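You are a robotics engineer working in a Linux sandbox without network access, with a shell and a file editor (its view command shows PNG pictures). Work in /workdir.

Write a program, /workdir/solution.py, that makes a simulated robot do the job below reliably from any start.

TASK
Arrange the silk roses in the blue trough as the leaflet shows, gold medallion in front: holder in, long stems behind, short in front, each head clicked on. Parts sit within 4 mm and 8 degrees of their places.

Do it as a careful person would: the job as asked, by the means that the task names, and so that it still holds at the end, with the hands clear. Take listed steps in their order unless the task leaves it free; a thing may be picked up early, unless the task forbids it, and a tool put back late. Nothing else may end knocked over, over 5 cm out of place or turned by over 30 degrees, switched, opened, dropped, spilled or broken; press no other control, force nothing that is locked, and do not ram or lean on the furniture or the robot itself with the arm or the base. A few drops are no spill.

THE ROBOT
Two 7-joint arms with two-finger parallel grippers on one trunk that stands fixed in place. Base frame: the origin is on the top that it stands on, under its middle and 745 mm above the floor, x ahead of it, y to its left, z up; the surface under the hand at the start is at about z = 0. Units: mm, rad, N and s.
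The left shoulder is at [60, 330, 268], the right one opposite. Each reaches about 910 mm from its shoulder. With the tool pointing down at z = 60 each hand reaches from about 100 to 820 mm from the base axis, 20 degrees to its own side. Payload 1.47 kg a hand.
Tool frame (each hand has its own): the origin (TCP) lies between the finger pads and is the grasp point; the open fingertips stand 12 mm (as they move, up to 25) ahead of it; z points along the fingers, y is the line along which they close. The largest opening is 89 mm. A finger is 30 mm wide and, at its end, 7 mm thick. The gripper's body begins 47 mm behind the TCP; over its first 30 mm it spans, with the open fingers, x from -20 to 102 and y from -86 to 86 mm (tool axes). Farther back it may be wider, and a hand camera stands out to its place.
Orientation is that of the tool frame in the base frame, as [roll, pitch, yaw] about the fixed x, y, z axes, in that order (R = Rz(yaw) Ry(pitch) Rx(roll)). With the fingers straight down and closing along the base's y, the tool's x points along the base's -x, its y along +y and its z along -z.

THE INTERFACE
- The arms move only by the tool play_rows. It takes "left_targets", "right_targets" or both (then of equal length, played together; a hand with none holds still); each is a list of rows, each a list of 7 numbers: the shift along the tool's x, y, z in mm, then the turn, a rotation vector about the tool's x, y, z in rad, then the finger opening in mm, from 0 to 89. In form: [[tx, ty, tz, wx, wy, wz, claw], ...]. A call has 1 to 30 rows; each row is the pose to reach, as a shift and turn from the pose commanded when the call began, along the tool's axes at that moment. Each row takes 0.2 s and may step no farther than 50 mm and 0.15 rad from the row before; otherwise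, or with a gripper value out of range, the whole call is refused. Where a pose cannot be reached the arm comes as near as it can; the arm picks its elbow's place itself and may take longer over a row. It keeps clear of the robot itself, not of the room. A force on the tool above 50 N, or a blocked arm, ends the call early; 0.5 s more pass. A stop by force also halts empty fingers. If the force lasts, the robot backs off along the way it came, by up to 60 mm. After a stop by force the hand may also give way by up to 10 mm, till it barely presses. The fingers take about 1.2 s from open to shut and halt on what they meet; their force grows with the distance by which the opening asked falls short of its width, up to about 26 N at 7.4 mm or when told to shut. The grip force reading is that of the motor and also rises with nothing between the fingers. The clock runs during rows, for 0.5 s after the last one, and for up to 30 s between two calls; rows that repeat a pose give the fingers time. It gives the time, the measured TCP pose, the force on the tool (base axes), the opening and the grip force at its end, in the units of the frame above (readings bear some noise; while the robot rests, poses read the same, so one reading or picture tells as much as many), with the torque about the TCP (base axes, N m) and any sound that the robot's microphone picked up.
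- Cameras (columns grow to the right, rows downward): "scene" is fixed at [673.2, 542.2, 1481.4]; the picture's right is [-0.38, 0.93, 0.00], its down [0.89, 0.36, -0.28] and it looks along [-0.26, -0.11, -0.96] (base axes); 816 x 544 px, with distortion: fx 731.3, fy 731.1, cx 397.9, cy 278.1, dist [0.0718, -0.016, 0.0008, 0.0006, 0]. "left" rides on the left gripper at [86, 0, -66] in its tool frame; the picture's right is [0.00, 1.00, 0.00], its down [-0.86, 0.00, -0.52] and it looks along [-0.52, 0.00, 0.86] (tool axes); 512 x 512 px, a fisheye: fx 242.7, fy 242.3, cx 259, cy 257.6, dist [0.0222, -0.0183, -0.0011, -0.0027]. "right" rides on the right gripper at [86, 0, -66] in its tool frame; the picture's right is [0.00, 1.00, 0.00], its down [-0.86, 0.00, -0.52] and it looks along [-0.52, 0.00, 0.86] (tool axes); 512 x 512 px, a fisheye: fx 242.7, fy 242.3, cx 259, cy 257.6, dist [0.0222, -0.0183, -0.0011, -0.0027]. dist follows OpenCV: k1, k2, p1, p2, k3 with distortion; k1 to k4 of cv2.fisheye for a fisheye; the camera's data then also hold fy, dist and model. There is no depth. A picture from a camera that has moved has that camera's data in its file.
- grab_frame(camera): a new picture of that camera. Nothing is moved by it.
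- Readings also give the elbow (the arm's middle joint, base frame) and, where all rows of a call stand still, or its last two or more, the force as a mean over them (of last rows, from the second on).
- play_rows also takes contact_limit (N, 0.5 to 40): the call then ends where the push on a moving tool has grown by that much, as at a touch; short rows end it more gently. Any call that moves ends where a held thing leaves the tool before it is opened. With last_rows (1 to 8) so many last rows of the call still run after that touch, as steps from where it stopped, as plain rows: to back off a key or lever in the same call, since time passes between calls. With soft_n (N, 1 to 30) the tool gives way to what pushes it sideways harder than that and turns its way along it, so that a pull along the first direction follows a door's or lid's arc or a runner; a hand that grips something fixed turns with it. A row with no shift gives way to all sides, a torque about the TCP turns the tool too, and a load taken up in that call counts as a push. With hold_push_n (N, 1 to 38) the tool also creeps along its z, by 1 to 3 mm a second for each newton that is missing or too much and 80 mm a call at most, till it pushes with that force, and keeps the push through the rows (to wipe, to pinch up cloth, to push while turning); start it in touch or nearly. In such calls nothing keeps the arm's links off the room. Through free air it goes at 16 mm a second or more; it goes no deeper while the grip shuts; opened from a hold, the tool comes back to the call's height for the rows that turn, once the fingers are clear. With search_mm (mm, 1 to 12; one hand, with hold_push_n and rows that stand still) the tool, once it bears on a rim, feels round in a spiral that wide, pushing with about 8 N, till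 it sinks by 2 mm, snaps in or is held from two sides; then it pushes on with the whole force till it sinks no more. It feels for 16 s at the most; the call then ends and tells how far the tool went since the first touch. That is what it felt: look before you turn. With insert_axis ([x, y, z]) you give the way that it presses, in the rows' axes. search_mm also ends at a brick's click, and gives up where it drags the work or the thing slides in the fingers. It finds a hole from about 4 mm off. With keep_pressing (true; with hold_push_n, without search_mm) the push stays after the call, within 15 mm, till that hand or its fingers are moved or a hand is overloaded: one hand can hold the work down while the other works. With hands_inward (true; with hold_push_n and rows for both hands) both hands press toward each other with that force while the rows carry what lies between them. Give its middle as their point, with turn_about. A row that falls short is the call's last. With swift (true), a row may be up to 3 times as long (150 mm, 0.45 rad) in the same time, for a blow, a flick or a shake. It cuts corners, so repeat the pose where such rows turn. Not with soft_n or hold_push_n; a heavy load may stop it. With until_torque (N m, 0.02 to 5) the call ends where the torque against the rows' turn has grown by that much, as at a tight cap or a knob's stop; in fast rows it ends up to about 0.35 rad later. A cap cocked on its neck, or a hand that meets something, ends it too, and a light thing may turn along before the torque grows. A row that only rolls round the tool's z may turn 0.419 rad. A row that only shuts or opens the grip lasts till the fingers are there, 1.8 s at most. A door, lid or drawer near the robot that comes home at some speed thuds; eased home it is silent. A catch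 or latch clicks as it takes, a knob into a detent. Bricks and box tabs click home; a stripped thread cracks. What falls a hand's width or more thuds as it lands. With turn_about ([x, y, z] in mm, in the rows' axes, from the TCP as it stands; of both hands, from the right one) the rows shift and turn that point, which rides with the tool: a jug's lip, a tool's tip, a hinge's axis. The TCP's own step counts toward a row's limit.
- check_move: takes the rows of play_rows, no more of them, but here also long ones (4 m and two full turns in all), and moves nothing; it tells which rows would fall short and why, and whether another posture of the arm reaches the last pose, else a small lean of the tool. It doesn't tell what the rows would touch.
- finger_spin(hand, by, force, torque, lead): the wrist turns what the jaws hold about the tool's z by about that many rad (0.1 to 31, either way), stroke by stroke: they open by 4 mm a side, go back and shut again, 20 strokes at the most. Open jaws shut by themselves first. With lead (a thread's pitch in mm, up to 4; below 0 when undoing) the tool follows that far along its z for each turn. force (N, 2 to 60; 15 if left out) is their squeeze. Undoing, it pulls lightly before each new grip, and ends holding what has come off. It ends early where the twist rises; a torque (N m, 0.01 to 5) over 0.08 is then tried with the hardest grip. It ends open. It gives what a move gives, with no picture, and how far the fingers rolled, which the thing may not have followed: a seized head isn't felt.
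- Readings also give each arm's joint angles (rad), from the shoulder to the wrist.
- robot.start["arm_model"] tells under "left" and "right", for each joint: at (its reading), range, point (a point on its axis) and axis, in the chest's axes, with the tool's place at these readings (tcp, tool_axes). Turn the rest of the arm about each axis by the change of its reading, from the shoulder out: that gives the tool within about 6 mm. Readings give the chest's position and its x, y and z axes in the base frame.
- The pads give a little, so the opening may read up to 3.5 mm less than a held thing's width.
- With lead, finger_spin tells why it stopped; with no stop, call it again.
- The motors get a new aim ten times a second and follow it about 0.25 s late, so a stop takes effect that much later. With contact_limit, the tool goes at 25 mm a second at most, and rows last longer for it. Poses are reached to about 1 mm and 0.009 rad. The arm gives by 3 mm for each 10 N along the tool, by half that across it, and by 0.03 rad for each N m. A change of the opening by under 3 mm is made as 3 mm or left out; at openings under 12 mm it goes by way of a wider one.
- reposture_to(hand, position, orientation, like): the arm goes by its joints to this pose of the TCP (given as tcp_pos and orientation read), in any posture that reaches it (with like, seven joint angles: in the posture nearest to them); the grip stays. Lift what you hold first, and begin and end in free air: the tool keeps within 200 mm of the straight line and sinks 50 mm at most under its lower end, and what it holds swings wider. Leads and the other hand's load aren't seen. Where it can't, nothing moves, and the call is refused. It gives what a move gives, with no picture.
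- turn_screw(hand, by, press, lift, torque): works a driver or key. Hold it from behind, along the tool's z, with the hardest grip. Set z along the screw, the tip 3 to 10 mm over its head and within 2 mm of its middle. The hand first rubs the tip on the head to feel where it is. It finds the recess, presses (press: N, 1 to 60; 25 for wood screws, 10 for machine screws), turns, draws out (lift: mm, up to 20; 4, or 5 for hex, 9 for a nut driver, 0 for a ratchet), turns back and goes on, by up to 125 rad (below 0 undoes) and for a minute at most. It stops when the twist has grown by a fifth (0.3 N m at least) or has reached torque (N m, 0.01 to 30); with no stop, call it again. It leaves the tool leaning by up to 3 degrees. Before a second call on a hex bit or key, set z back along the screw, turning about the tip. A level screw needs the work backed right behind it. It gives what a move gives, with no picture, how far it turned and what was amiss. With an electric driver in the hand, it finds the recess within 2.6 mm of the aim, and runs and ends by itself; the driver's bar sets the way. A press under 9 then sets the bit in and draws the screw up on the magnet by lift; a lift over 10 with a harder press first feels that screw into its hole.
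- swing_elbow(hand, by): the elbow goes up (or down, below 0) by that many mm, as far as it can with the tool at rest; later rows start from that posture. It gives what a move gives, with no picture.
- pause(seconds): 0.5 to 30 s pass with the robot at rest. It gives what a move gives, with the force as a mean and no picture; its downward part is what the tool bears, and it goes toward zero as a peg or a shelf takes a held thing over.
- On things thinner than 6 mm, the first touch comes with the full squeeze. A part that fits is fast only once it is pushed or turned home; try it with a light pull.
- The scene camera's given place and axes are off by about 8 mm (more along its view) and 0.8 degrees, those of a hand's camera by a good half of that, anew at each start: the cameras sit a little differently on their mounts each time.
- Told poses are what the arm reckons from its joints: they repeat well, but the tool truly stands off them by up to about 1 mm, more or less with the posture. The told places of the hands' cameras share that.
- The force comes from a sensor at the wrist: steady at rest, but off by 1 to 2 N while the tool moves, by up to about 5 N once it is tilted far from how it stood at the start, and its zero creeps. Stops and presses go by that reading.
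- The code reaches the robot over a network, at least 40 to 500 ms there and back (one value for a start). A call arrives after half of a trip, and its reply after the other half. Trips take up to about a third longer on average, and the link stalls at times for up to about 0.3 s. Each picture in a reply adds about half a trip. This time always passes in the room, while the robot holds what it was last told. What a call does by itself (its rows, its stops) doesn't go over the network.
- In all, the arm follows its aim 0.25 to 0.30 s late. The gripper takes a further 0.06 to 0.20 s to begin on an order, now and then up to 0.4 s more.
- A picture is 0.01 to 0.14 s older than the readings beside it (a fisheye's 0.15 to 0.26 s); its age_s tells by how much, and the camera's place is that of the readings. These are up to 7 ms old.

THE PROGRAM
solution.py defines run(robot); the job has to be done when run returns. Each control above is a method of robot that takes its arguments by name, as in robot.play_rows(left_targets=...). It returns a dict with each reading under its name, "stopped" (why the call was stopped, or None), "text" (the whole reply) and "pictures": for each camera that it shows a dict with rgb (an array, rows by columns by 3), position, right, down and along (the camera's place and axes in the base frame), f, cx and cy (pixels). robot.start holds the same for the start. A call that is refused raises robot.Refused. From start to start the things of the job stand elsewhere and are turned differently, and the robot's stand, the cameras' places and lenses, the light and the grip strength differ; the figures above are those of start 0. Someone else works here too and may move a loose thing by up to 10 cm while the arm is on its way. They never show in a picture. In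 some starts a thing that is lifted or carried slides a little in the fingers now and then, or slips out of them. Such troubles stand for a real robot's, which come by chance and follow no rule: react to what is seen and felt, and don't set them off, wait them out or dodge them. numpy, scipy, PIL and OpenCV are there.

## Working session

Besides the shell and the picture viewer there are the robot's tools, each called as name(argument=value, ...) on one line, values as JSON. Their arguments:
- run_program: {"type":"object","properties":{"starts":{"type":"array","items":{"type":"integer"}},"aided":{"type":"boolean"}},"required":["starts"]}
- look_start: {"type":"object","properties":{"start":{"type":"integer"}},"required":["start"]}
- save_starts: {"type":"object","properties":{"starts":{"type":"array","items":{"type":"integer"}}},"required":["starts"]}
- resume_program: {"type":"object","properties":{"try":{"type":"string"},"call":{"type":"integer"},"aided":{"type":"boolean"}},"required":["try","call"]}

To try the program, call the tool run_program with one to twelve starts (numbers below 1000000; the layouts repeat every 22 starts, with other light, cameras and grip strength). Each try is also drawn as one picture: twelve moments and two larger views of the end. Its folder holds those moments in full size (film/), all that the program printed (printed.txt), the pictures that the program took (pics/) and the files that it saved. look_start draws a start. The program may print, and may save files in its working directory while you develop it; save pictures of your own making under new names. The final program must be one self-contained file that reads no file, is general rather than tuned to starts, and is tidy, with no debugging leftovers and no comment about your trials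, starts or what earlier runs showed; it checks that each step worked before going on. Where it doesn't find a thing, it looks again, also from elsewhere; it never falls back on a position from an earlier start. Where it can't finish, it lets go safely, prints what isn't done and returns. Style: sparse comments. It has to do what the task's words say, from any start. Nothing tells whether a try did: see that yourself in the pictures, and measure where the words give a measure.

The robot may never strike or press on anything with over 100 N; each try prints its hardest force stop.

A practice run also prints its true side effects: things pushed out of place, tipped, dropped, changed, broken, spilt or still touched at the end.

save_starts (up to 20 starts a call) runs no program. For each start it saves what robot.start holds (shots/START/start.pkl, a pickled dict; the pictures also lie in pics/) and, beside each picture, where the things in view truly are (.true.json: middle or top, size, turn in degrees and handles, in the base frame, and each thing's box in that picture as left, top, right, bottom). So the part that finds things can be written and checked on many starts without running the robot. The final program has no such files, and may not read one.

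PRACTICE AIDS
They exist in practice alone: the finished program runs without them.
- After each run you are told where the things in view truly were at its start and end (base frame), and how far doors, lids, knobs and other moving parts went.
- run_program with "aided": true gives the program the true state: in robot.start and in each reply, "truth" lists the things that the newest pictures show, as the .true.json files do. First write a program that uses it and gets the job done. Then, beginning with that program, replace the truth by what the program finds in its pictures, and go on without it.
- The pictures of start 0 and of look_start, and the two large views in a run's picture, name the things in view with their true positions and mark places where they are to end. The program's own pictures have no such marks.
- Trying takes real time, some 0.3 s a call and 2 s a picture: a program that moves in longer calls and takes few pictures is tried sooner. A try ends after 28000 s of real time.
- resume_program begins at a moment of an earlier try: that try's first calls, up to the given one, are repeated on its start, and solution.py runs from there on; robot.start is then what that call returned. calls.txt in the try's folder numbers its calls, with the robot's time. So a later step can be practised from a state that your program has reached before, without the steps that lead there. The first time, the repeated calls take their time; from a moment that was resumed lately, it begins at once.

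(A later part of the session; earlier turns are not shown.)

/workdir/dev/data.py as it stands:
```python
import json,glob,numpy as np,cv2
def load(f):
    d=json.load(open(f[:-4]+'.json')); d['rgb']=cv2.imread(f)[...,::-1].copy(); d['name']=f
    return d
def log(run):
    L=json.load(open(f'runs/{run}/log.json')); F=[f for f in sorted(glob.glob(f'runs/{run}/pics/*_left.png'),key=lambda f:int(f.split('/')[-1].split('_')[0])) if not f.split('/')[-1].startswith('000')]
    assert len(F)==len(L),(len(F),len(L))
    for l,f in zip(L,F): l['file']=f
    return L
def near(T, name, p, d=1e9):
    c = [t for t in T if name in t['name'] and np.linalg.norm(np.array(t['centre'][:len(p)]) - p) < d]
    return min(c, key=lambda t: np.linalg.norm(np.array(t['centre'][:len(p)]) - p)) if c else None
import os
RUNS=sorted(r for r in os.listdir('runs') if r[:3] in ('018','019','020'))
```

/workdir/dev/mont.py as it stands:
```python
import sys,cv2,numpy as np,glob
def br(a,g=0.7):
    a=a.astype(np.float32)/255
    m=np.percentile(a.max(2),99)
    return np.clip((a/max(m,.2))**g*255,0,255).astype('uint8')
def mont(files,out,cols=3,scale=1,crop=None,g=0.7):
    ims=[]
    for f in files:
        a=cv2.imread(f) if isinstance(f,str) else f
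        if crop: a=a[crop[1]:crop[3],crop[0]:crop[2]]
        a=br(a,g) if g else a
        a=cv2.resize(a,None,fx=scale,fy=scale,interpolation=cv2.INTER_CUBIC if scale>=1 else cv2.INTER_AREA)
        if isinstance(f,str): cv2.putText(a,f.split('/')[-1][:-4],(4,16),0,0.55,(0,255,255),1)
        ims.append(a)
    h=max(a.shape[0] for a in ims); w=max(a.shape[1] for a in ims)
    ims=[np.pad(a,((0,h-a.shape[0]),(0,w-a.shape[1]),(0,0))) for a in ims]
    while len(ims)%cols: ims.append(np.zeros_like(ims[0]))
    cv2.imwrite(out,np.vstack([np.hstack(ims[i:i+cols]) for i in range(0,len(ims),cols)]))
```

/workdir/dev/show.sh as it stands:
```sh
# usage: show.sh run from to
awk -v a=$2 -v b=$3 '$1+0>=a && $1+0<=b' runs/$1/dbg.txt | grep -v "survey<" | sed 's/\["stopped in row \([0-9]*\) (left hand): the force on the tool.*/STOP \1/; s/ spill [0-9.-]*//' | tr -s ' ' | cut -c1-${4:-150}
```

run_program(starts=[1,2,5,8,11,13,14,17], aided=true)

```text
start 1: the program ran to its end; ended at 1006 s after 489 calls; force stops 0; side effects: none; picture: runs/042_start1/film.png
truly, at the start (base frame, mm): blue flower trough middle [306.0, 272.0, 47.0], turned 88.0 degrees; green stem holder middle [434.0, 297.0, 43.0], turned -93.0 degrees; long rose stem middle [267.0, -57.0, 73.0], turned 178.0 degrees; long rose stem middle [270.0, 18.0, 73.0], turned 178.0 degrees; long rose stem middle [273.0, 93.0, 73.0], turned 178.0 degrees; short rose stem middle [397.0, -62.0, 56.0], turned 178.0 degrees; short rose stem middle [400.0, 13.0, 56.0], turned 178.0 degrees; short rose stem middle [403.0, 88.0, 56.0], turned 178.0 degrees; white silk rose middle [421.0, 524.0, 42.0], turned 88.0 degrees; red silk rose middle [298.0, 447.0, 42.0], turned 88.0 degrees; white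 silk rose middle [305.0, 611.0, 42.0], turned 88.0 degrees; pink silk rose middle [418.0, 442.0, 42.0], turned 88.0 degrees; yellow silk rose middle [425.0, 606.0, 42.0], turned 88.0 degrees; pink silk rose middle [301.0, 529.0, 42.0], turned 88.0 degrees; brown work board middle [350.0, 270.0, 16.0], turned 88.0 degrees
truly, at the end (base frame, mm): blue flower trough middle [306.0, 272.0, 47.0], turned 88.0 degrees; green stem holder middle [306.0, 271.0, 70.0], turned -92.0 degrees; long rose stem middle [275.0, 207.0, 108.0], turned 87.0 degrees; long rose stem middle [280.0, 339.0, 108.0], turned 90.0 degrees; long rose stem middle [277.0, 273.0, 108.0], turned 87.0 degrees; short rose stem middle [331.0, 204.0, 91.0], turned 87.0 degrees; short rose stem middle [336.0, 336.0, 91.0], turned 87.0 degrees; short rose stem middle [333.0, 269.0, 91.0], turned 87.0 degrees; white silk rose middle [421.0, 524.0, 42.0], turned 88.0 degrees; red silk rose middle [298.0, 447.0, 42.0], turned 88.0 degrees; white silk rose middle [305.0, 611.0, 42.0], turned 88.0 degrees; pink silk rose middle [418.0, 442.0, 42.0], turned 88.0 degrees; yellow silk rose middle [425.0, 606.0, 42.0], turned 88.0 degrees; pink silk rose middle [301.0, 529.0, 42.0], turned 88.0 degrees; brown work board middle [350.0, 270.0, 16.0], turned 88.0 degrees
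long stem: it slipped out of the fingers (long)
long stem: it slipped out of the fingers (long)
short stem: it slipped out of the fingers (short)

start 2: the program ran to its end; ended at 923 s after 518 calls; force stops 0; side effects: none; picture: runs/042_start2/film.png
truly, at the start (base frame, mm): blue flower trough middle [305.0, 311.0, 47.0], turned 89.0 degrees; green stem holder middle [450.0, 308.0, 43.0], turned 89.0 degrees; long rose stem middle [272.0, -18.0, 73.0], turned 179.0 degrees; long rose stem middle [274.0, 57.0, 73.0], turned 179.0 degrees; long rose stem middle [276.0, 132.0, 73.0], turned 179.0 degrees; short rose stem middle [402.0, -21.0, 56.0], turned 179.0 degrees; short rose stem middle [404.0, 54.0, 56.0], turned 179.0 degrees; short rose stem middle [406.0, 129.0, 56.0], turned 179.0 degrees; white silk rose middle [416.0, 566.0, 42.0], turned 89.0 degrees; red silk rose middle [295.0, 487.0, 42.0], turned 89.0 degrees; white silk rose middle [299.0, 651.0, 42.0], turned 89.0 degrees; pink silk rose middle [414.0, 484.0, 42.0], turned 89.0 degrees; yellow silk rose middle [419.0, 648.0, 42.0], turned 89.0 degrees; pink silk rose middle [297.0, 569.0, 42.0], turned 89.0 degrees; brown work board middle [350.0, 310.0, 16.0], turned 89.0 degrees
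truly, at the end (base frame, mm): blue flower trough middle [305.0, 311.0, 47.0], turned 89.0 degrees; green stem holder middle [306.0, 311.0, 70.0], turned 89.0 degrees; long rose stem middle [276.0, 245.0, 108.0], turned -92.0 degrees; long rose stem middle [279.0, 378.0, 108.0], turned 89.0 degrees; long rose stem middle [277.0, 312.0, 108.0], turned 89.0 degrees; short rose stem middle [332.0, 243.0, 91.0], turned 88.0 degrees; short rose stem middle [336.0, 375.0, 91.0], turned 90.0 degrees; short rose stem middle [334.0, 309.0, 91.0], turned 90.0 degrees; white silk rose middle [417.0, 566.0, 42.0], turned 89.0 degrees; red silk rose middle [295.0, 487.0, 42.0], turned 89.0 degrees; white silk rose middle [299.0, 651.0, 42.0], turned 89.0 degrees; pink silk rose middle [414.0, 484.0, 42.0], turned 89.0 degrees; yellow silk rose middle [419.0, 648.0, 42.0], turned 89.0 degrees; pink silk rose middle [297.0, 569.0, 42.0], turned 89.0 degrees; brown work board middle [350.0, 310.0, 16.0], turned 89.0 degrees
long stem: it slipped out of the fingers (long)
long stem: it slipped out of the fingers (long)
long stem: the fingers don't get down beside the stem
short stem: it slipped out of the fingers (short)

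start 5: the program ran to its end; ended at 792 s after 473 calls; force stops 0; side effects: none; picture: runs/042_start5/film.png
truly, at the start (base frame, mm): blue flower trough middle [303.0, 328.0, 47.0], turned 86.0 degrees; green stem holder middle [448.0, 319.0, 43.0], turned 86.0 degrees; long rose stem middle [257.0, 0.0, 73.0], turned 176.0 degrees; long rose stem middle [261.0, 75.0, 73.0], turned 176.0 degrees; long rose stem middle [266.0, 150.0, 73.0], turned 176.0 degrees; short rose stem middle [386.0, -8.0, 56.0], turned 176.0 degrees; short rose stem middle [391.0, 67.0, 56.0], turned 176.0 degrees; short rose stem middle [396.0, 142.0, 56.0], turned 176.0 degrees; white silk rose middle [425.0, 578.0, 42.0], turned 86.0 degrees; red silk rose middle [299.0, 504.0, 42.0], turned 86.0 degrees; white silk rose middle [310.0, 667.0, 42.0], turned 86.0 degrees; pink silk rose middle [419.0, 496.0, 42.0], turned 86.0 degrees; yellow silk rose middle [430.0, 660.0, 42.0], turned 86.0 degrees; pink silk rose middle [305.0, 586.0, 42.0], turned 86.0 degrees; brown work board middle [348.0, 325.0, 16.0], turned 86.0 degrees
truly, at the end (base frame, mm): blue flower trough middle [303.0, 328.0, 47.0], turned 86.0 degrees; green stem holder middle [302.0, 327.0, 70.0], turned 86.0 degrees; long rose stem middle [279.0, 396.0, 108.0], turned 86.0 degrees; long rose stem middle [269.0, 263.0, 108.0], turned 86.0 degrees; long rose stem middle [274.0, 330.0, 108.0], turned 87.0 degrees; short rose stem middle [335.0, 390.0, 91.0], turned 86.0 degrees; short rose stem middle [325.0, 259.0, 91.0], turned 86.0 degrees; short rose stem middle [330.0, 325.0, 91.0], turned 87.0 degrees; white silk rose middle [425.0, 578.0, 42.0], turned 86.0 degrees;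 red silk rose middle [299.0, 504.0, 42.0], turned 86.0 degrees; white silk rose middle [310.0, 667.0, 42.0], turned 86.0 degrees; pink silk rose middle [419.0, 496.0, 42.0], turned 86.0 degrees; yellow silk rose middle [430.0, 660.0, 42.0], turned 86.0 degrees; pink silk rose middle [305.0, 586.0, 42.0], turned 86.0 degrees; brown work board middle [348.0, 325.0, 16.0], turned 86.0 degrees
long stem: it slipped out of the fingers (long)
short stem: it slipped out of the fingers (short)
short stem: it slipped out of the fingers (short)

start 8: the program ran to its end; ended at 977 s after 523 calls; force stops 0; side effects: none; picture: runs/042_start8/film.png
truly, at the start (base frame, mm): blue flower trough middle [307.0, 278.0, 47.0], turned 90.0 degrees; green stem holder middle [452.0, 278.0, 43.0], turned 90.0 degrees; long rose stem middle [283.0, -52.0, 73.0], turned -180.0 degrees; long rose stem middle [283.0, 23.0, 73.0], turned -180.0 degrees; long rose stem middle [283.0, 98.0, 73.0], turned -180.0 degrees; short rose stem middle [413.0, -52.0, 56.0], turned -180.0 degrees; short rose stem middle [413.0, 23.0, 56.0], turned -180.0 degrees; short rose stem middle [413.0, 98.0, 56.0], turned -180.0 degrees; white silk rose middle [411.0, 535.0, 42.0], turned 90.0 degrees; red silk rose middle [291.0, 453.0, 42.0], turned 90.0 degrees; white silk rose middle [291.0, 617.0, 42.0], turned 90.0 degrees; pink silk rose middle [411.0, 453.0, 42.0], turned 90.0 degrees; yellow silk rose middle [411.0, 617.0, 42.0], turned 90.0 degrees; pink silk rose middle [291.0, 535.0, 42.0], turned 90.0 degrees; rose leaflet middle [23.0, 669.0, 133.0], turned 82.0 degrees; brown work board middle [352.0, 278.0, 16.0], turned 90.0 degrees
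truly, at the end (base frame, mm): blue flower trough middle [307.0, 278.0, 47.0], turned 90.0 degrees; green stem holder middle [305.0, 277.0, 70.0], turned 90.0 degrees; long rose stem middle [277.0, 343.0, 108.0], turned 89.0 degrees; long rose stem middle [250.0, 441.0, 18.0], turned -179.0 degrees; long rose stem middle [277.0, 277.0, 108.0], turned 92.0 degrees; short rose stem middle [333.0, 211.0, 91.0], turned 90.0 degrees; short rose stem middle [333.0, 343.0, 91.0], turned 90.0 degrees; short rose stem middle [334.0, 277.0, 91.0], turned 90.0 degrees; white silk rose middle [411.0, 535.0, 42.0], turned 90.0 degrees; red silk rose middle [291.0, 453.0, 42.0], turned 90.0 degrees; white silk rose middle [291.0, 617.0, 42.0], turned 90.0 degrees; pink silk rose middle [411.0, 453.0, 42.0], turned 90.0 degrees; yellow silk rose middle [411.0, 617.0, 42.0], turned 90.0 degrees; pink silk rose middle [291.0, 535.0, 42.0], turned 90.0 degrees; brown work board middle [352.0, 278.0, 16.0], turned 90.0 degrees
long stem: it slipped out of the fingers (long)
long stem: it slipped out of the fingers (long)
long stem: there is no room for the hand at the stem
long stem: there is no room for the hand at the stem
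long stem: there is no room for the hand at the stem
long stem: there is no room for the hand at the stem
long stem: there is no room for the hand at the stem
long stem: there is no room for the hand at the stem
not done: long stem
not done: white head

start 11: the program ran to its end; ended at 2194 s after 883 calls; force stops 0; side effects: none; picture: runs/042_start11/film.png
truly, at the start (base frame, mm): blue flower trough middle [263.0, 199.0, 47.0], turned -61.0 degrees; green stem holder middle [418.0, 238.0, 43.0], turned 91.0 degrees; long rose stem middle [254.0, -95.0, 73.0], turned -179.0 degrees; long rose stem middle [253.0, -20.0, 73.0], turned -179.0 degrees; long rose stem middle [252.0, 55.0, 73.0], turned -179.0 degrees; short rose stem middle [384.0, -92.0, 56.0], turned -179.0 degrees; short rose stem middle [383.0, -17.0, 56.0], turned -179.0 degrees; short rose stem middle [382.0, 58.0, 56.0], turned -179.0 degrees; white silk rose middle [373.0, 495.0, 42.0], turned 91.0 degrees; red silk rose middle [255.0, 410.0, 42.0], turned 91.0 degrees; white silk rose middle [252.0, 574.0, 42.0], turned 91.0 degrees; pink silk rose middle [375.0, 413.0, 42.0], turned 91.0 degrees; yellow silk rose middle [372.0, 577.0, 42.0], turned 91.0 degrees; pink silk rose middle [253.0, 492.0, 42.0], turned 91.0 degrees; brown work board middle [318.0, 237.0, 16.0], turned 91.0 degrees
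truly, at the end (base frame, mm): blue flower trough middle [263.0, 199.0, 47.0], turned -61.0 degrees; green stem holder middle [262.0, 199.0, 70.0], turned 119.0 degrees; long rose stem middle [425.0, 252.0, 18.0], turned 178.0 degrees; long rose stem middle [319.0, 156.0, 108.0], turned -62.0 degrees; long rose stem middle [286.0, 213.0, 108.0], turned -61.0 degrees; short rose stem middle [205.0, 244.0, 91.0], turned -62.0 degrees; short rose stem middle [269.0, 128.0, 91.0], turned -61.0 degrees; short rose stem middle [237.0, 186.0, 91.0], turned -61.0 degrees; white silk rose middle [373.0, 495.0, 42.0], turned 91.0 degrees; red silk rose middle [255.0, 410.0, 42.0], turned 91.0 degrees; white silk rose middle [252.0, 574.0, 42.0], turned 91.0 degrees; pink silk rose middle [375.0, 413.0, 42.0], turned 91.0 degrees; yellow silk rose middle [372.0, 577.0, 42.0], turned 91.0 degrees; pink silk rose middle [253.0, 492.0, 42.0], turned 91.0 degrees; brown work board middle [318.0, 237.0, 16.0], turned 91.0 degrees
long stem: it slipped out of the fingers (long)
long stem: it slipped out of the fingers (long)
long stem: the stem can't be taken so that it will stand up
long stem: the stem can't be taken so that it will stand up
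long stem: the stem can't be taken so that it will stand up
long stem: the stem can't be taken so that it will stand up
long stem: the stem can't be taken so that it will stand up
not done: long stem
short stem: it slipped out of the fingers (short)
not done: white head

start 13: the program ran to its end; ended at 972 s after 470 calls; force stops 0; side effects: none; picture: runs/042_start13/film.png
truly, at the start (base frame, mm): blue flower trough middle [305.0, 249.0, 47.0], turned 86.0 degrees; green stem holder middle [449.0, 241.0, 43.0], turned 86.0 degrees; long rose stem middle [259.0, -78.0, 73.0], turned 176.0 degrees; long rose stem middle [264.0, -3.0, 73.0], turned 176.0 degrees; long rose stem middle [268.0, 71.0, 73.0], turned 176.0 degrees; short rose stem middle [389.0, -86.0, 56.0], turned 176.0 degrees; short rose stem middle [394.0, -11.0, 56.0], turned 176.0 degrees; short rose stem middle [398.0, 63.0, 56.0], turned 176.0 degrees; white silk rose middle [425.0, 500.0, 42.0], turned 86.0 degrees; red silk rose middle [300.0, 425.0, 42.0], turned 86.0 degrees; white silk rose middle [310.0, 589.0, 42.0], turned 86.0 degrees; pink silk rose middle [420.0, 418.0, 42.0], turned 86.0 degrees; yellow silk rose middle [430.0, 581.0, 42.0], turned 86.0 degrees; pink silk rose middle [305.0, 507.0, 42.0], turned 86.0 degrees; brown work board middle [349.0, 247.0, 16.0], turned 86.0 degrees
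truly, at the end (base frame, mm): blue flower trough middle [305.0, 249.0, 47.0], turned 86.0 degrees; green stem holder middle [304.0, 248.0, 70.0], turned 86.0 degrees; long rose stem middle [280.0, 316.0, 108.0], turned 85.0 degrees; long rose stem middle [272.0, 184.0, 108.0], turned -93.0 degrees; long rose stem middle [276.0, 250.0, 108.0], turned -95.0 degrees; short rose stem middle [328.0, 180.0, 91.0], turned 87.0 degrees; short rose stem middle [336.0, 312.0, 91.0], turned 86.0 degrees; short rose stem middle [332.0, 246.0, 91.0], turned 86.0 degrees; white silk rose middle [425.0, 500.0, 42.0], turned 86.0 degrees; red silk rose middle [300.0, 425.0, 42.0], turned 86.0 degrees; white silk rose middle [310.0, 589.0, 42.0], turned 86.0 degrees; pink silk rose middle [420.0, 418.0, 42.0], turned 86.0 degrees; yellow silk rose middle [430.0, 581.0, 42.0], turned 86.0 degrees; pink silk rose middle [305.0, 507.0, 42.0], turned 86.0 degrees; brown work board middle [349.0, 247.0, 16.0], turned 86.0 degrees
long stem: it slipped out of the fingers (long)
long stem: it slipped out of the fingers (long)
short stem: it slipped out of the fingers (short)

start 14: the program ran to its end; ended at 929 s after 493 calls; force stops 0; side effects: none; picture: runs/042_start14/film.png
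truly, at the start (base frame, mm): blue flower trough middle [311.0, 327.0, 47.0], turned 91.0 degrees; green stem holder middle [456.0, 330.0, 43.0], turned 91.0 degrees; long rose stem middle [281.0, -21.0, 22.0], turned 55.0 degrees; long rose stem middle [291.0, 72.0, 73.0], turned -179.0 degrees; long rose stem middle [289.0, 147.0, 73.0], turned -179.0 degrees; short rose stem middle [422.0, -1.0, 56.0], turned -179.0 degrees; short rose stem middle [421.0, 74.0, 56.0], turned -179.0 degrees; short rose stem middle [419.0, 149.0, 56.0], turned -179.0 degrees; white silk rose middle [411.0, 586.0, 42.0], turned 91.0 degrees; red silk rose middle [292.0, 502.0, 42.0], turned 91.0 degrees; white silk rose middle [289.0, 666.0, 42.0], turned 91.0 degrees; pink silk rose middle [412.0, 504.0, 42.0], turned 91.0 degrees; yellow silk rose middle [409.0, 668.0, 42.0], turned 91.0 degrees; pink silk rose middle [291.0, 584.0, 42.0], turned 91.0 degrees; brown work board middle [356.0, 328.0, 16.0], turned 91.0 degrees
truly, at the end (base frame, mm): blue flower trough middle [311.0, 327.0, 47.0], turned 91.0 degrees; green stem holder middle [310.0, 327.0, 70.0], turned 91.0 degrees; long rose stem middle [282.0, 260.0, 108.0], turned -91.0 degrees; long rose stem middle [280.0, 393.0, 108.0], turned -88.0 degrees; long rose stem middle [281.0, 327.0, 108.0], turned 92.0 degrees; short rose stem middle [337.0, 393.0, 91.0], turned 93.0 degrees; short rose stem middle [338.0, 328.0, 91.0], turned 92.0 degrees; short rose stem middle [339.0, 261.0, 91.0], turned -88.0 degrees; white silk rose middle [411.0, 586.0, 42.0], turned 91.0 degrees; red silk rose middle [292.0, 502.0, 42.0], turned 91.0 degrees; white silk rose middle [289.0, 666.0, 42.0], turned 91.0 degrees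; pink silk rose middle [412.0, 504.0, 42.0], turned 91.0 degrees; yellow silk rose middle [409.0, 668.0, 42.0], turned 91.0 degrees; pink silk rose middle [291.0, 584.0, 42.0], turned 91.0 degrees; brown work board middle [356.0, 328.0, 16.0], turned 91.0 degrees
long stem: it slipped out of the fingers (long)
short stem: it slipped out of the fingers (short)

start 17: the program ran to its end; ended at 1169 s after 587 calls; force stops 0; side effects: none; picture: runs/042_start17/film.png
truly, at the start (base frame, mm): blue flower trough middle [307.0, 314.0, 47.0], turned 88.0 degrees; green stem holder middle [452.0, 310.0, 43.0], turned 88.0 degrees; long rose stem middle [271.0, -15.0, 73.0], turned 178.0 degrees; long rose stem middle [274.0, 60.0, 73.0], turned 178.0 degrees; long rose stem middle [276.0, 135.0, 73.0], turned 178.0 degrees; short rose stem middle [401.0, -19.0, 56.0], turned 178.0 degrees; short rose stem middle [404.0, 56.0, 56.0], turned 178.0 degrees; short rose stem middle [406.0, 131.0, 56.0], turned 178.0 degrees; white silk rose middle [420.0, 568.0, 42.0], turned 88.0 degrees; red silk rose middle [297.0, 490.0, 42.0], turned 88.0 degrees; white silk rose middle [302.0, 653.0, 42.0], turned 88.0 degrees; pink silk rose middle [417.0, 486.0, 42.0], turned 88.0 degrees; yellow silk rose middle [422.0, 650.0, 42.0], turned 88.0 degrees; pink silk rose middle [300.0, 572.0, 42.0], turned 88.0 degrees; brown work board middle [352.0, 313.0, 16.0], turned 88.0 degrees
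truly, at the end (base frame, mm): blue flower trough middle [307.0, 314.0, 47.0], turned 88.0 degrees; green stem holder middle [305.0, 314.0, 70.0], turned 88.0 degrees; long rose stem middle [271.0, -15.0, 73.0], turned 178.0 degrees; long rose stem middle [281.0, 350.0, 142.0], turned -177.0 degrees; long rose stem middle [276.0, 315.0, 108.0], turned 87.0 degrees; short rose stem middle [335.0, 379.0, 91.0], turned 88.0 degrees; short rose stem middle [332.0, 313.0, 91.0], turned 88.0 degrees; short rose stem middle [331.0, 247.0, 91.0], turned 91.0 degrees; white silk rose middle [420.0, 568.0, 42.0], turned 88.0 degrees; red silk rose middle [297.0, 490.0, 42.0], turned 88.0 degrees; white silk rose middle [302.0, 653.0, 42.0], turned 88.0 degrees; pink silk rose middle [417.0, 486.0, 42.0], turned 88.0 degrees; yellow silk rose middle [422.0, 650.0, 42.0], turned 88.0 degrees; pink silk rose middle [300.0, 571.0, 42.0], turned 88.0 degrees; brown work board middle [352.0, 313.0, 16.0], turned 88.0 degrees
long stem: it slipped out of the fingers (long)
long stem: the stem has moved
long stem: the stem has moved
long stem: the stem has moved
long stem: the stem has moved
long stem: the stem has moved
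not done: long stem
long stem: the stem has moved
long stem: the stem has moved
long stem: the stem has moved
long stem: the stem has moved
long stem: the stem has moved
long stem: the stem has moved
not done: long stem
short stem: it slipped out of the fingers (short)
not done: white head
not done: white head
```

```bash
cd /workdir && for s in 8 11 17 2; do echo == $s; grep -E "DROP|TROUBLE|take_stock|study_fallen|grip_fallen|lay_down|stand_up|TRUE|  take " runs/042_start$s/dbg.txt | cut -c1-220 | head -34; done
```

```text
== 8
 127.7 look 23 survey<take_stock [348.7 -57.9 274.6] -3.14 88.8
 129.5 look 24 survey<take_stock [408.9  55.8 275.4] -3.14 88.8
 132.2 look 25 survey<take_stock [348.3 169.4 275.4] -3.14 88.8
 134.8 look 26 survey<take_stock [407.4 281.5 274.6] -3.14 88.8
 139.3 look 27 survey<take_stock [348.1 395.3 275.2] -3.14 88.8
 142.8 look 28 survey<take_stock [407.3 509.4 275.1] -3.14 88.8
 145.2 look 29 survey<take_stock [347.2 620.8 275. ] -3.14 88.8
 145.2 take_stock [('short', [413.0, 98.0, 55.0], 0.0), ('long', [283.0, 97.0, 73.0], 0.0), ('short', [413.0, -52.0, 55.0], 0.0), ('short', [413.0, 22.0, 56.0], 0.0), ('long', [283.0, 22.0, 73.0], 0.0), ('long', [283.0, 
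 145.2 TRUE []
 169.1 DROP 3 long f 0.31 [282.2 150.9 291.6]
 179.3 TROUBLE it slipped out of the fingers (long)
 184.7 look 32 survey<take_stock [329.7 -57.7 274.9] -3.14 88.8
 186.6 look 33 survey<take_stock [389.   78.3 275.3] -3.14 88.8
 189.7 look 34 survey<take_stock [328.5 213.9 275.1] -3.14 88.8
 191.6 look 35 survey<take_stock [388.  350.1 275. ] -3.14 88.8
 193.8 look 36 survey<take_stock [327.2 485.7 274.9] -3.14 88.8
 197.2 look 37 survey<take_stock [386.8 623.2 275.3] -3.13 88.8
 197.2 take_stock [('short', [414.0, -52.0, 55.0], 0.0), ('short', [414.0, 98.0, 55.0], 0.0), ('short', [414.0, 23.0, 56.0], 0.0), ('long', [283.0, 23.0, 73.0], 0.0), ('long', [284.0, -52.0, 73.0], 0.0), ('long', [284.0,
 197.2 TRUE []
 267.5 DROP 5 long f 0.90 [280.1 310.6 314.8]
 280.3 TROUBLE it slipped out of the fingers (long)
 285.6 look 46 survey<take_stock [366.4 622.4 274.4] -3.14 88.8
 287.4 look 47 survey<take_stock [427.9 508.9 274.8] -3.14 88.8
 290.2 look 48 survey<take_stock [367.7 395.  275.4] -3.13 88.8
 292.8 look 49 survey<take_stock [428.5 282.1 275.3] -3.14 88.8
 294.6 look 50 survey<take_stock [368.4 168.3 275.3] -3.14 88.8
 297.0 look 51 survey<take_stock [429.2  56.  274.9] -3.14 88.8
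 298.7 look 52 survey<take_stock [369.5 -57.8 275. ] -3.14 88.8
 298.7 take_stock [('short', [413.0, 98.0, 56.0], 0.0), ('long', [283.0, -53.0, 73.0], 0.0), ('short', [413.0, -53.0, 56.0], 0.0), ('short', [413.0, 22.0, 56.0], 0.0), ('long', [250.0, 442.0, 16.0], 1.7), 11]
 298.7 TRUE [('long ', [250.0, 441.0, 18.0], 95), ('long ', [250.0, 441.0, 18.0], 95)]
 358.6 look 58 study_fallen<g [250.4 441.5 141. ] -1.06 15.5
 371.6 look 59 study_fallen<g [250.6 442.3 116.3] 1.05 15.5
 382.6 look 60 study_fallen<g [250.2 442.5 116.3] 3.14 15.5
 382.6 study_fallen long [250.92 442.43  20.37] -89 lean 95 share 0.94 err [0.92 1.43 2.37] yaw 0.2 tilt 95.4/95
== 11
 139.0 look 24 survey<take_stock [325.2 -89.8 274.3] -3.13 88.7
 141.1 look 25 survey<take_stock [385.3  24.2 274.9] -3.14 88.7
 144.1 look 26 survey<take_stock [324.6 137.  275.5] -3.14 88.7
 146.3 look 27 survey<take_stock [384.6 250.8 275.2] -3.13 88.7
 152.5 look 28 survey<take_stock [323.5 363.6 274.7] -3.14 88.7
 156.5 look 29 survey<take_stock [383.3 477.2 275. ] -3.14 88.7
 158.6 look 30 survey<take_stock [321.9 590.3 275.4] -3.14 88.7
 158.6 take_stock [('long', [252.0, 55.0, 73.0], 0.0), ('short', [383.0, -17.0, 55.0], 0.0), ('long', [253.0, -20.0, 73.0], 0.0), ('short', [384.0, -92.0, 55.0], 0.0), ('short', [382.0, 57.0, 55.0], 0.0), ('long', [254.0
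 158.6 TRUE []
 242.6 DROP 5 long f 0.33 [275.6  38.6 291.9]
 248.9 TROUBLE it slipped out of the fingers (long)
 254.4 look 38 survey<take_stock [306.  -89.6 275. ] -3.14 88.7
 256.6 look 39 survey<take_stock [365.2  46.7 275. ] -3.13 88.7
 259.8 look 40 survey<take_stock [304.1 182.2 274.9] -3.14 88.7
 261.9 look 41 survey<take_stock [364.3 318.5 274.9] -3.14 88.7
 264.4 look 42 survey<take_stock [302.8 454.4 274.6] -3.14 88.7
 267.9 look 43 survey<take_stock [362.5 590.  275.3] 3.14 88.7
 267.9 take_stock [('long', [255.0, -94.0, 73.0], 0.0), ('short', [384.0, -92.0, 55.0], 0.0), ('short', [383.0, -18.0, 56.0], 0.0), ('long', [275.0, 39.0, 73.0], 0.0), ('short', [382.0, 57.0, 56.0], 0.0), 11]
 267.9 TRUE []
 349.6 DROP 1 long f 0.01 [255.6 -91.6 279.3]
 355.2 TROUBLE it slipped out of the fingers (long)
 361.3 look 51 survey<take_stock [343.1 590.4 275.2] -3.14 88.7
 363.4 look 52 survey<take_stock [403.1 476.8 275. ] -3.14 88.7
 367.3 look 53 survey<take_stock [343.8 363.5 275. ] -3.13 88.7
 371.1 look 54 survey<take_stock [404.2 250.3 275.2] -3.14 88.7
 373.2 look 55 survey<take_stock [343.9 136.9 275. ] -3.14 88.7
 375.9 look 56 survey<take_stock [405.4  24.1 275.1] -3.14 88.7
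 378.2 look 57 survey<take_stock [345.1 -90.  274.7] -3.14 88.7
 378.2 take_stock [('short', [384.0, -92.0, 55.0], 0.0), ('short', [383.0, -17.0, 56.0], 0.0), ('short', [382.0, 57.0, 56.0], 0.0), ('long', [247.0, -174.0, 9.0], 1.7), 10]
 378.2 TRUE [('long ', [246.0, -174.0, 10.0], 96), ('long ', [246.0, -174.0, 10.0], 96)]
 403.6 look 58 study_fallen<g [ 246.7 -174.4  109. ] -1.57 15.6
 415.5 look 59 study_fallen<g [ 247.3 -174.4  108.8] 0.53 15.6
 429.9 look 60 study_fallen<g [ 247.5 -174.4  108.8] 2.64 15.6
 429.9 study_fallen long [ 247.78 -172.37   11.84] -119 lean 96 share 0.90 err [1.78 1.63 1.84] yaw -179.8 tilt 96.0/96
== 17
 139.9 look 23 survey<take_stock [338.  -33.5 275.6] 3.11 88.3
 142.0 look 24 survey<take_stock [401.2  77.8 274.9] 3.11 88.3
 145.3 look 25 survey<take_stock [344.6 193.  275. ] 3.11 88.3
 147.6 look 26 survey<take_stock [408.6 304.2 274.8] 3.11 88.3
 151.9 look 27 survey<take_stock [351.9 419.7 275.1] 3.11 88.3
 155.8 look 28 survey<take_stock [415.8 531.1 275.6] 3.11 88.3
 158.6 look 29 survey<take_stock [360.3 645.1 275. ] 3.11 88.3
 158.6 take_stock [('short', [404.0, 130.0, 56.0], 0.0), ('long', [275.0, 134.0, 73.0], 0.0), ('short', [402.0, 55.0, 56.0], 0.0), ('long', [272.0, 59.0, 73.0], 0.0), ('short', [399.0, -20.0, 55.0], 0.0), ('long', [270.0
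 158.6 TRUE []
 237.6 DROP 5 long f 0.91 [279.9 350.2 313.7]
 252.0 TROUBLE it slipped out of the fingers (long)
 257.6 look 38 survey<take_stock [338.5 646.6 274.9] 3.11 88.8
 260.5 look 39 survey<take_stock [394.  509.5 275.3] 3.11 88.8
 265.1 look 40 survey<take_stock [331.  375.  275.2] 3.11 88.8
 268.4 look 41 survey<take_stock [386.2 236.8 274.9] 3.11 88.8
 270.6 look 42 survey<take_stock [321.8 102.6 275.5] 3.11 88.8
 274.7 look 43 survey<take_stock [377.8 -35.6 274.9] 3.11 88.8
 274.7 take_stock [('short', [399.0, -20.0, 55.0], 0.0), ('short', [402.0, 55.0, 56.0], 0.0), ('short', [404.0, 129.0, 56.0], 0.0), ('long', [269.0, -16.0, 73.0], 0.0), ('long', [281.0, 349.0, 141.0], 0.0), 11]
 274.7 TRUE []
 288.4 TROUBLE the stem has moved
 295.7 look 46 survey<take_stock [378.4 645.7 275.2] 3.11 88.8
 298.5 look 47 survey<take_stock [434.9 531.1 274.3] 3.11 88.8
 302.3 look 48 survey<take_stock [371.9 418.5 275.2] 3.12 88.8
 305.2 look 49 survey<take_stock [428.7 303.8 275. ] 3.12 88.8
 307.5 look 50 survey<take_stock [364.5 191.8 275.1] 3.11 88.8
 310.5 look 51 survey<take_stock [421.6  77.  274.8] 3.11 88.8
 312.6 look 52 survey<take_stock [357.7 -34.4 274.8] 3.11 88.8
 312.6 take_stock [('short', [399.0, -20.0, 55.0], 0.0), ('long', [269.0, -16.0, 73.0], 0.0), ('short', [402.0, 54.0, 56.0], 0.0), ('short', [404.0, 129.0, 55.0], 0.0), ('long', [281.0, 350.0, 142.0], 0.0), 11]
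 312.6 TRUE []
 326.5 TROUBLE the stem has moved
 333.9 look 55 survey<take_stock [358.6 646.  274.8] 3.11 88.8
 336.8 look 56 survey<take_stock [414.3 509.3 274.3] 3.11 88.8
 341.4 look 57 survey<take_stock [349.9 374.  274.9] 3.11 88.8
 345.4 look 58 survey<take_stock [406.4 236.3 274.7] 3.11 88.8
== 2
 124.8 look 23 survey<take_stock [345.5 -34.6 274.8] 3.11 88.8
 126.6 look 24 survey<take_stock [409.1  77.4 275.3] 3.11 88.8
 129.5 look 25 survey<take_stock [352.9 192.3 275.2] 3.11 88.8
 131.5 look 26 survey<take_stock [415.8 304.3 275. ] 3.11 88.8
 134.1 look 27 survey<take_stock [359.6 419.  274.9] 3.11 88.8
 136.8 look 28 survey<take_stock [422.8 530.6 275.4] 3.11 88.8
 138.7 look 29 survey<take_stock [365.7 645.9 274.6] 3.11 88.8
 138.7 take_stock [('long', [276.0, 132.0, 73.0], 0.0), ('short', [402.0, -21.0, 56.0], 0.0), ('short', [405.0, 129.0, 56.0], 0.0), ('short', [404.0, 53.0, 56.0], 0.0), ('long', [274.0, 57.0, 73.0], 0.0), ('long', [272.0
 138.7 TRUE []
 218.3 DROP 5 long f 0.97 [278.  365.9 317.2]
 231.4 TROUBLE it slipped out of the fingers (long)
 237.4 look 38 survey<take_stock [347.5 645.2 275.1] 3.11 88.8
 239.3 look 39 survey<take_stock [403.5 507.2 275. ] 3.11 88.8
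 242.8 look 40 survey<take_stock [338.3 374.  275.1] 3.11 88.8
 246.6 look 41 survey<take_stock [394.  236.7 275. ] 3.11 88.8
 251.2 look 42 survey<take_stock [329.3 103.1 274.8] 3.11 88.8
 253.8 look 43 survey<take_stock [385.5 -35.5 274.6] 3.11 88.8
 253.8 take_stock [('short', [402.0, -21.0, 55.0], 0.0), ('short', [404.0, 54.0, 56.0], 0.0), ('short', [406.0, 128.0, 56.0], 0.0), ('long', [272.0, -18.0, 73.0], 0.0), ('long', [279.0, 366.0, 140.0], 0.0), 11]
 253.8 TRUE []
 337.6 DROP 1 long f 0.94 [275.4 230.9 317.3]
 350.7 TROUBLE it slipped out of the fingers (long)
 356.6 look 52 survey<take_stock [365.6 -34.6 275.4] 3.11 88.8
 358.5 look 53 survey<take_stock [428.9  77.3 275.4] 3.11 88.8
 361.1 look 54 survey<take_stock [372.9 192.  275.1] 3.11 88.8
 363.7 look 55 survey<take_stock [435.9 302.  275.3] 3.11 88.8
 366.2 look 56 survey<take_stock [379.6 417.3 274.9] 3.11 88.8
 368.7 look 57 survey<take_stock [443.2 528.8 275.1] 3.11 88.8
 370.4 look 58 survey<take_stock [386.  644.4 275.6] 3.11 88.8
 370.4 take_stock [('short', [402.0, -21.0, 56.0], 0.0), ('short', [404.0, 53.0, 56.0], 0.0), ('short', [406.0, 128.0, 56.0], 0.0), ('long', [325.0, 269.0, 98.0], 1.7), 10]
 370.4 TRUE [('long ', [326.0, 271.0, 97.0], 99), ('long ', [326.0, 271.0, 97.0], 99)]
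 383.2 look 59 study_fallen<g [324.3 269.6 197.5] 1.31 15.7
 390.5 look 60 study_fallen<g [324.6 269.3 197.2] -2.87 15.7
 397.6 look 61 study_fallen<g [324.5 269.4 197.8] -0.77 15.7
 397.6 study_fallen long [324.66 269.73  98.99] 46 lean 99 share 0.94 err [-1.34 -1.27  1.99] yaw -1.0 tilt 99.1/99
```

View /workdir/runs/042_start8/film.png

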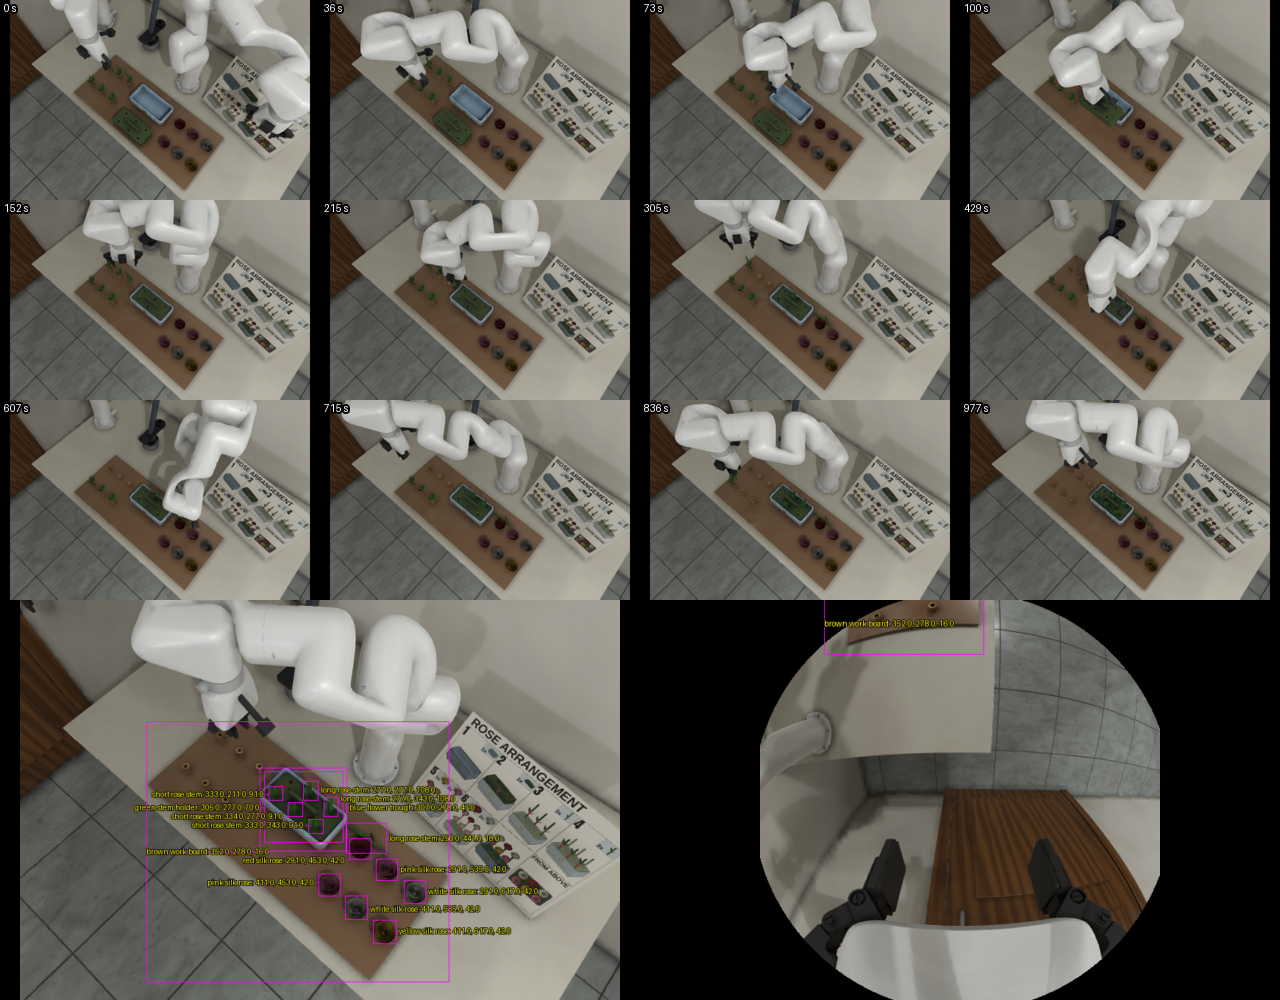

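```bash
cd /workdir && cat > dev/rec.sh <<'EOF'
# usage: rec.sh run [lines]
grep -vE " look [0-9]+ " runs/$1/dbg.txt | grep -E "DROP|TROUBLE|study_fallen|grip_fallen|lay_down|stand_up|TRUE \[\(|peck" | sed 's/  */ /g' | cut -c1-170 | head -${2:-40}
EOF
sh dev/rec.sh 042_start11 36; echo; sh dev/show.sh 042_start17 274 290; echo; sh dev/rec.sh 042_start2
```

```text
 211.7 peck True
 242.6 DROP 5 long f 0.33 [275.6 38.6 291.9]
 248.9 TROUBLE it slipped out of the fingers (long)
 319.3 peck True
 349.6 DROP 1 long f 0.01 [255.6 -91.6 279.3]
 355.2 TROUBLE it slipped out of the fingers (long)
 378.2 TRUE [('long ', [246.0, -174.0, 10.0], 96), ('long ', [246.0, -174.0, 10.0], 96)]
 429.9 study_fallen long [ 247.78 -172.37 11.84] -119 lean 96 share 0.90 err [1.78 1.63 1.84] yaw -179.8 tilt 96.0/96
 456.9 grip_fallen tool z [ 0. -0. -1.] held z [ 0.99 -0. 0.1 ] q [ 1.17 0.24 0.09 1.61 -0.02 1.29 -0.81]
 480.1 lay_down long [424.1 250.52 18. ] 90
 514.0 study_fallen long [425.36 248.56 19.75] 88 lean 95 share 0.92 err [ 0.36 -2.44 1.75] yaw -0.4 tilt 94.9/95
 540.5 grip_fallen tool z [-0. -0. -1.] held z [ 1. -0. 0.08] q [ 0.11 -0.36 0.05 2.26 0.02 1.24 1.68]
 561.1 lay_down long [424.1 250.52 18. ] 90
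 595.2 study_fallen long [424.55 248.28 19.68] 88 lean 95 share 0.92 err [-0.45 -2.72 1.68] yaw 0.1 tilt 95.0/95
 622.5 grip_fallen tool z [-0. 0. -1.] held z [1. 0. 0.09] q [ 0.11 -0.36 0.05 2.27 0.02 1.24 1.69]
 644.1 lay_down long [424.1 250.52 18. ] 90
 644.1 TROUBLE the stem can't be taken so that it will stand up
 682.0 TRUE [('long ', [425.0, 251.0, 18.0], 95), ('long ', [425.0, 251.0, 18.0], 95)]
 732.9 study_fallen long [424.79 248.61 19.99] 87 lean 94 share 0.92 err [-0.21 -2.39 1.99] yaw -0.5 tilt 94.4/95
 759.4 grip_fallen tool z [-0. 0. -1.] held z [1. 0. 0.08] q [-0.61 0.24 0.94 1.72 2.94 -1.29 -1.25]
 792.3 lay_down long [424.1 250.52 18. ] 90
 826.3 study_fallen long [425.6 248.83 19.92] 89 lean 95 share 0.92 err [ 0.6 -3.17 1.92] yaw -0.3 tilt 95.2/95
 852.7 grip_fallen tool z [-0. -0. -1.] held z [1. 0. 0.09] q [ 0.12 -0.36 0.04 2.26 0.02 1.24 1.7 ]
 873.3 lay_down long [424.1 250.52 18. ] 90
 907.5 study_fallen long [424.71 248.17 20.3 ] 88 lean 95 share 0.92 err [-0.29 -2.83 2.3 ] yaw 0.3 tilt 94.7/95
 934.2 grip_fallen tool z [ 0. -0. -1.] held z [ 1. -0. 0.08] q [ 0.11 -0.36 0.05 2.27 0.02 1.24 1.69]
 954.9 lay_down long [424.1 250.52 18. ] 90
 954.9 TROUBLE the stem can't be taken so that it will stand up
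 986.7 TRUE [('long ', [425.0, 251.0, 18.0], 95), ('long ', [425.0, 251.0, 18.0], 95)]
1027.5 study_fallen long [425.16 248.49 20.51] 88 lean 95 share 0.92 err [ 0.16 -2.51 2.51] yaw -0.6 tilt 94.5/95
1054.2 grip_fallen tool z [-0. 0. -1.] held z [1. 0. 0.08] q [-0.61 0.23 0.94 1.72 2.94 -1.29 -1.23]
1087.5 lay_down long [424.1 250.52 18. ] 90
1121.2 study_fallen long [425.38 248.24 20.22] 89 lean 94 share 0.92 err [ 0.38 -2.76 2.22] yaw -0.0 tilt 94.5/95
1147.7 grip_fallen tool z [ 0. -0. -1.] held z [1. 0. 0.08] q [ 0.11 -0.36 0.05 2.26 0.02 1.24 1.7 ]
1168.0 lay_down long [424.1 250.52 18. ] 90
1201.9 study_fallen long [424.92 248.4 19.87] 88 lean 95 share 0.92 err [-0.08 -2.6 1.87] yaw 0.4 tilt 95.0/95

 274.7 fit best_fit short [398.92 -20.26 9. ] d [-0.16 0.1 0. ] dyaw -0.3 share 0.86 err [-2.08 -1.26 -0.5 ] yaw -0.7 tilt 0.0/0
 274.7 fit best_fit long [269.26 -15.61 9. ] d [0.03 0.02 0. ] dyaw -0.2 share 0.90 err [-1.74 -0.61 0. ] yaw 0.2 tilt 0.0/0
 274.7 fit best_fit long [280.24 349.73 77.39] d [-0.19 0.17 0.22] dyaw -0.0 share 0.85 err [-0.45 -1.52 -0.61] yaw 0.6 tilt 0.4/0
 274.7 take_stock [('short', [399.0, -20.0, 55.0], 0.0), ('short', [402.0, 55.0, 56.0], 0.0), ('short', [404.0, 129.0, 56.0], 0.0), ('long', [269.0, -
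 274.7 TRUE []
 284.0 look 44 pick_stem<plant [280.1 349.6 230. ] -2.27 24.3
 284.0 study long [277.77 345.46 77.39] yaw 159.2 share 0.97 err [-3.23 -5.54 -0.61] yaw -23.8 tilt 0.0/0
 288.4 look 45 pick_stem<plant [276.9 346.1 247.7] 3.13 24.3
 288.4 study long [279.52 348.43 78.26] yaw 129.8 share 0.93 err [-1.48 -2.57 0.26] yaw -53.2 tilt 0.0/0
 288.4 TROUBLE the stem has moved

 191.2 peck True
 218.3 DROP 5 long f 0.97 [278. 365.9 317.2]
 231.4 TROUBLE it slipped out of the fingers (long)
 295.7 peck True
 337.6 DROP 1 long f 0.94 [275.4 230.9 317.3]
 350.7 TROUBLE it slipped out of the fingers (long)
 370.4 TRUE [('long ', [326.0, 271.0, 97.0], 99), ('long ', [326.0, 271.0, 97.0], 99)]
 397.6 study_fallen long [324.66 269.73 98.99] 46 lean 99 share 0.94 err [-1.34 -1.27 1.99] yaw -1.0 tilt 99.1/99
 427.1 TROUBLE the fingers don't get down beside the stem
 461.8 TRUE [('long ', [326.0, 271.0, 97.0], 100), ('long ', [326.0, 271.0, 97.0], 100)]
 488.3 study_fallen long [324. 268.93 98.86] 48 lean 100 share 0.94 err [-2. -2.07 1.86] yaw -0.6 tilt 100.0/100
 512.9 grip_fallen tool z [ 0. -0. -1.] held z [ 0.98 -0. 0.17] q [ 1.15 -0.32 -0.61 2.17 2.95 -1.24 -1.68]
 544.9 lay_down long [456.05 302.62 18. ] 88
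 577.8 study_fallen long [445.31 298.24 19.68] 90 lean 95 share 0.93 err [ 0.31 -2.76 1.68] yaw -0.4 tilt 94.6/95
 605.7 grip_fallen tool z [-0.01 -0.84 -0.54] held z [-0.61 -0. -0.8 ] q [-0.3 -0.03 -0.2 2.15 0.82 1.64 -2.29]
 632.0 peck True
 646.0 stand_up 
 695.1 peck True
 760.9 peck True
 802.8 DROP 0 short f 0.31 [380.1 61.9 263.4]
 808.9 TROUBLE it slipped out of the fingers (short)
 882.7 peck True
```

```bash
cd /workdir && cat dev/off.py; ls runs/042_start11; ls shots | head -40; cat dev/xlib.py | head -60
```

```text
import sys,itertools,time,pickle; sys.path.insert(0,'dev')
from data import *
from mont import *
import types
np.set_printoptions(precision=2,suppress=True,linewidth=170)
def setup(g,*files):
    for f in files: exec(open(f'dev/{f}.py').read(),g)
def arm(l): return types.SimpleNamespace(p=np.array(l['p']),R=np.array(l['R']),gap=l['gap'])
def wb(v): 
    n=np.dstack([np.exp(v.b),np.ones_like(v.b),np.exp(v.r)])*v.light[...,None]
    return np.clip(n**.8*200,0,255).astype('u1')
cm=lambda a,lo,hi: cv2.applyColorMap((np.clip((a-lo)/(hi-lo),0,1)*255).astype('u1'),cv2.COLORMAP_TURBO)
calls.txt
dbg.txt
film
film.png
log.json
pics
printed.txt
solution.py
0
1
10
108
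11
12
13
14
15
16
17
18
19
2
20
21
3
31
36
38
4
42
5
58
6
60
64
7
8
86
9
import math, json, time
import numpy as np
import cv2
from scipy.spatial.transform import Rotation as Rot

def down(yaw):
    """tool pointing down, tool x along base heading yaw"""
    c, s = math.cos(yaw), math.sin(yaw)
    return np.array([[c, s, 0], [s, -c, 0], [0, 0, -1.0]])

def rotv(v):
    return Rot.from_rotvec(v).as_matrix()

class Arm:
    def __init__(s, robot, side):
        s.r, s.side = robot, side
        s.take(robot.start)
        s.cp, s.cR = s.p.copy(), s.R.copy()
        s.claw = min(89, s.gap)
    def take(s, rep):
        s.rep = rep
        s.p = np.array(rep[s.side + '_tcp_pos'], float)
        s.R = Rot.from_euler('xyz', rep[s.side + '_orientation']).as_matrix()
        s.gap = rep[s.side + '_finger_gap']
        s.F = np.array(rep[s.side + '_ft_force'], float)
        s.q = np.array(rep[s.side + '_joint angles'], float)
    def rows(s, p, R, claw, step=40, turn=0.14, rv=None):
        d = s.cR.T @ (np.array(p, float) - s.cp)
        w = Rot.from_matrix(s.cR.T @ R).as_rotvec() if rv is None else rv
        n = max(1, math.ceil(np.linalg.norm(d) / step), math.ceil(np.linalg.norm(w) / turn))
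        return [list(d * k / n) + list(w * k / n) + [claw] for k in range(1, n + 1)]
    def play(s, rows, **kw):
        rep = s.r.play_rows(**{s.side + '_targets': [[float(x) for x in r] for r in rows]}, **kw)
        s.take(rep)
        s.claw = rows[-1][6]
        if rep['stopped'] or kw.get('hold_push_n') or kw.get('soft_n'):
            pass
            s.cp, s.cR = s.p.copy(), s.R.copy()
        else:
            s.cp = s.cp + s.cR @ np.array(rows[-1][:3])
            s.cR = s.cR @ rotv(rows[-1][3:6])
        return rep
    def go(s, p=None, R=None, claw=None, step=40, hold=0, **kw):
        p = s.cp if p is None else p
        R = s.cR if R is None else R
        claw = s.claw if claw is None else claw
        rows = s.rows(p, R, claw, step)
        rows += [rows[-1]] * hold
        rep = s.play(rows[:30], **kw)
        if len(rows) > 30 and not rep['stopped']:
            return s.go(p, R, claw, step, hold, **kw)
        if kw: print(s.side, 'go', np.round(p, 1), 'at', s.p, 'F', s.F, 'gap', s.gap)
        if not rep['stopped'] and not kw and np.linalg.norm(s.p - p) > 6: raise RuntimeError(rep['text'])
        return rep
    def look(s):
        return s.r.grab_frame(camera=s.side)

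CAM_P = np.array([86., 0, -66])
CAM_A = np.array([-0.5171, 0, 0.856])
def cam_pose(pos, target, xhint):
```

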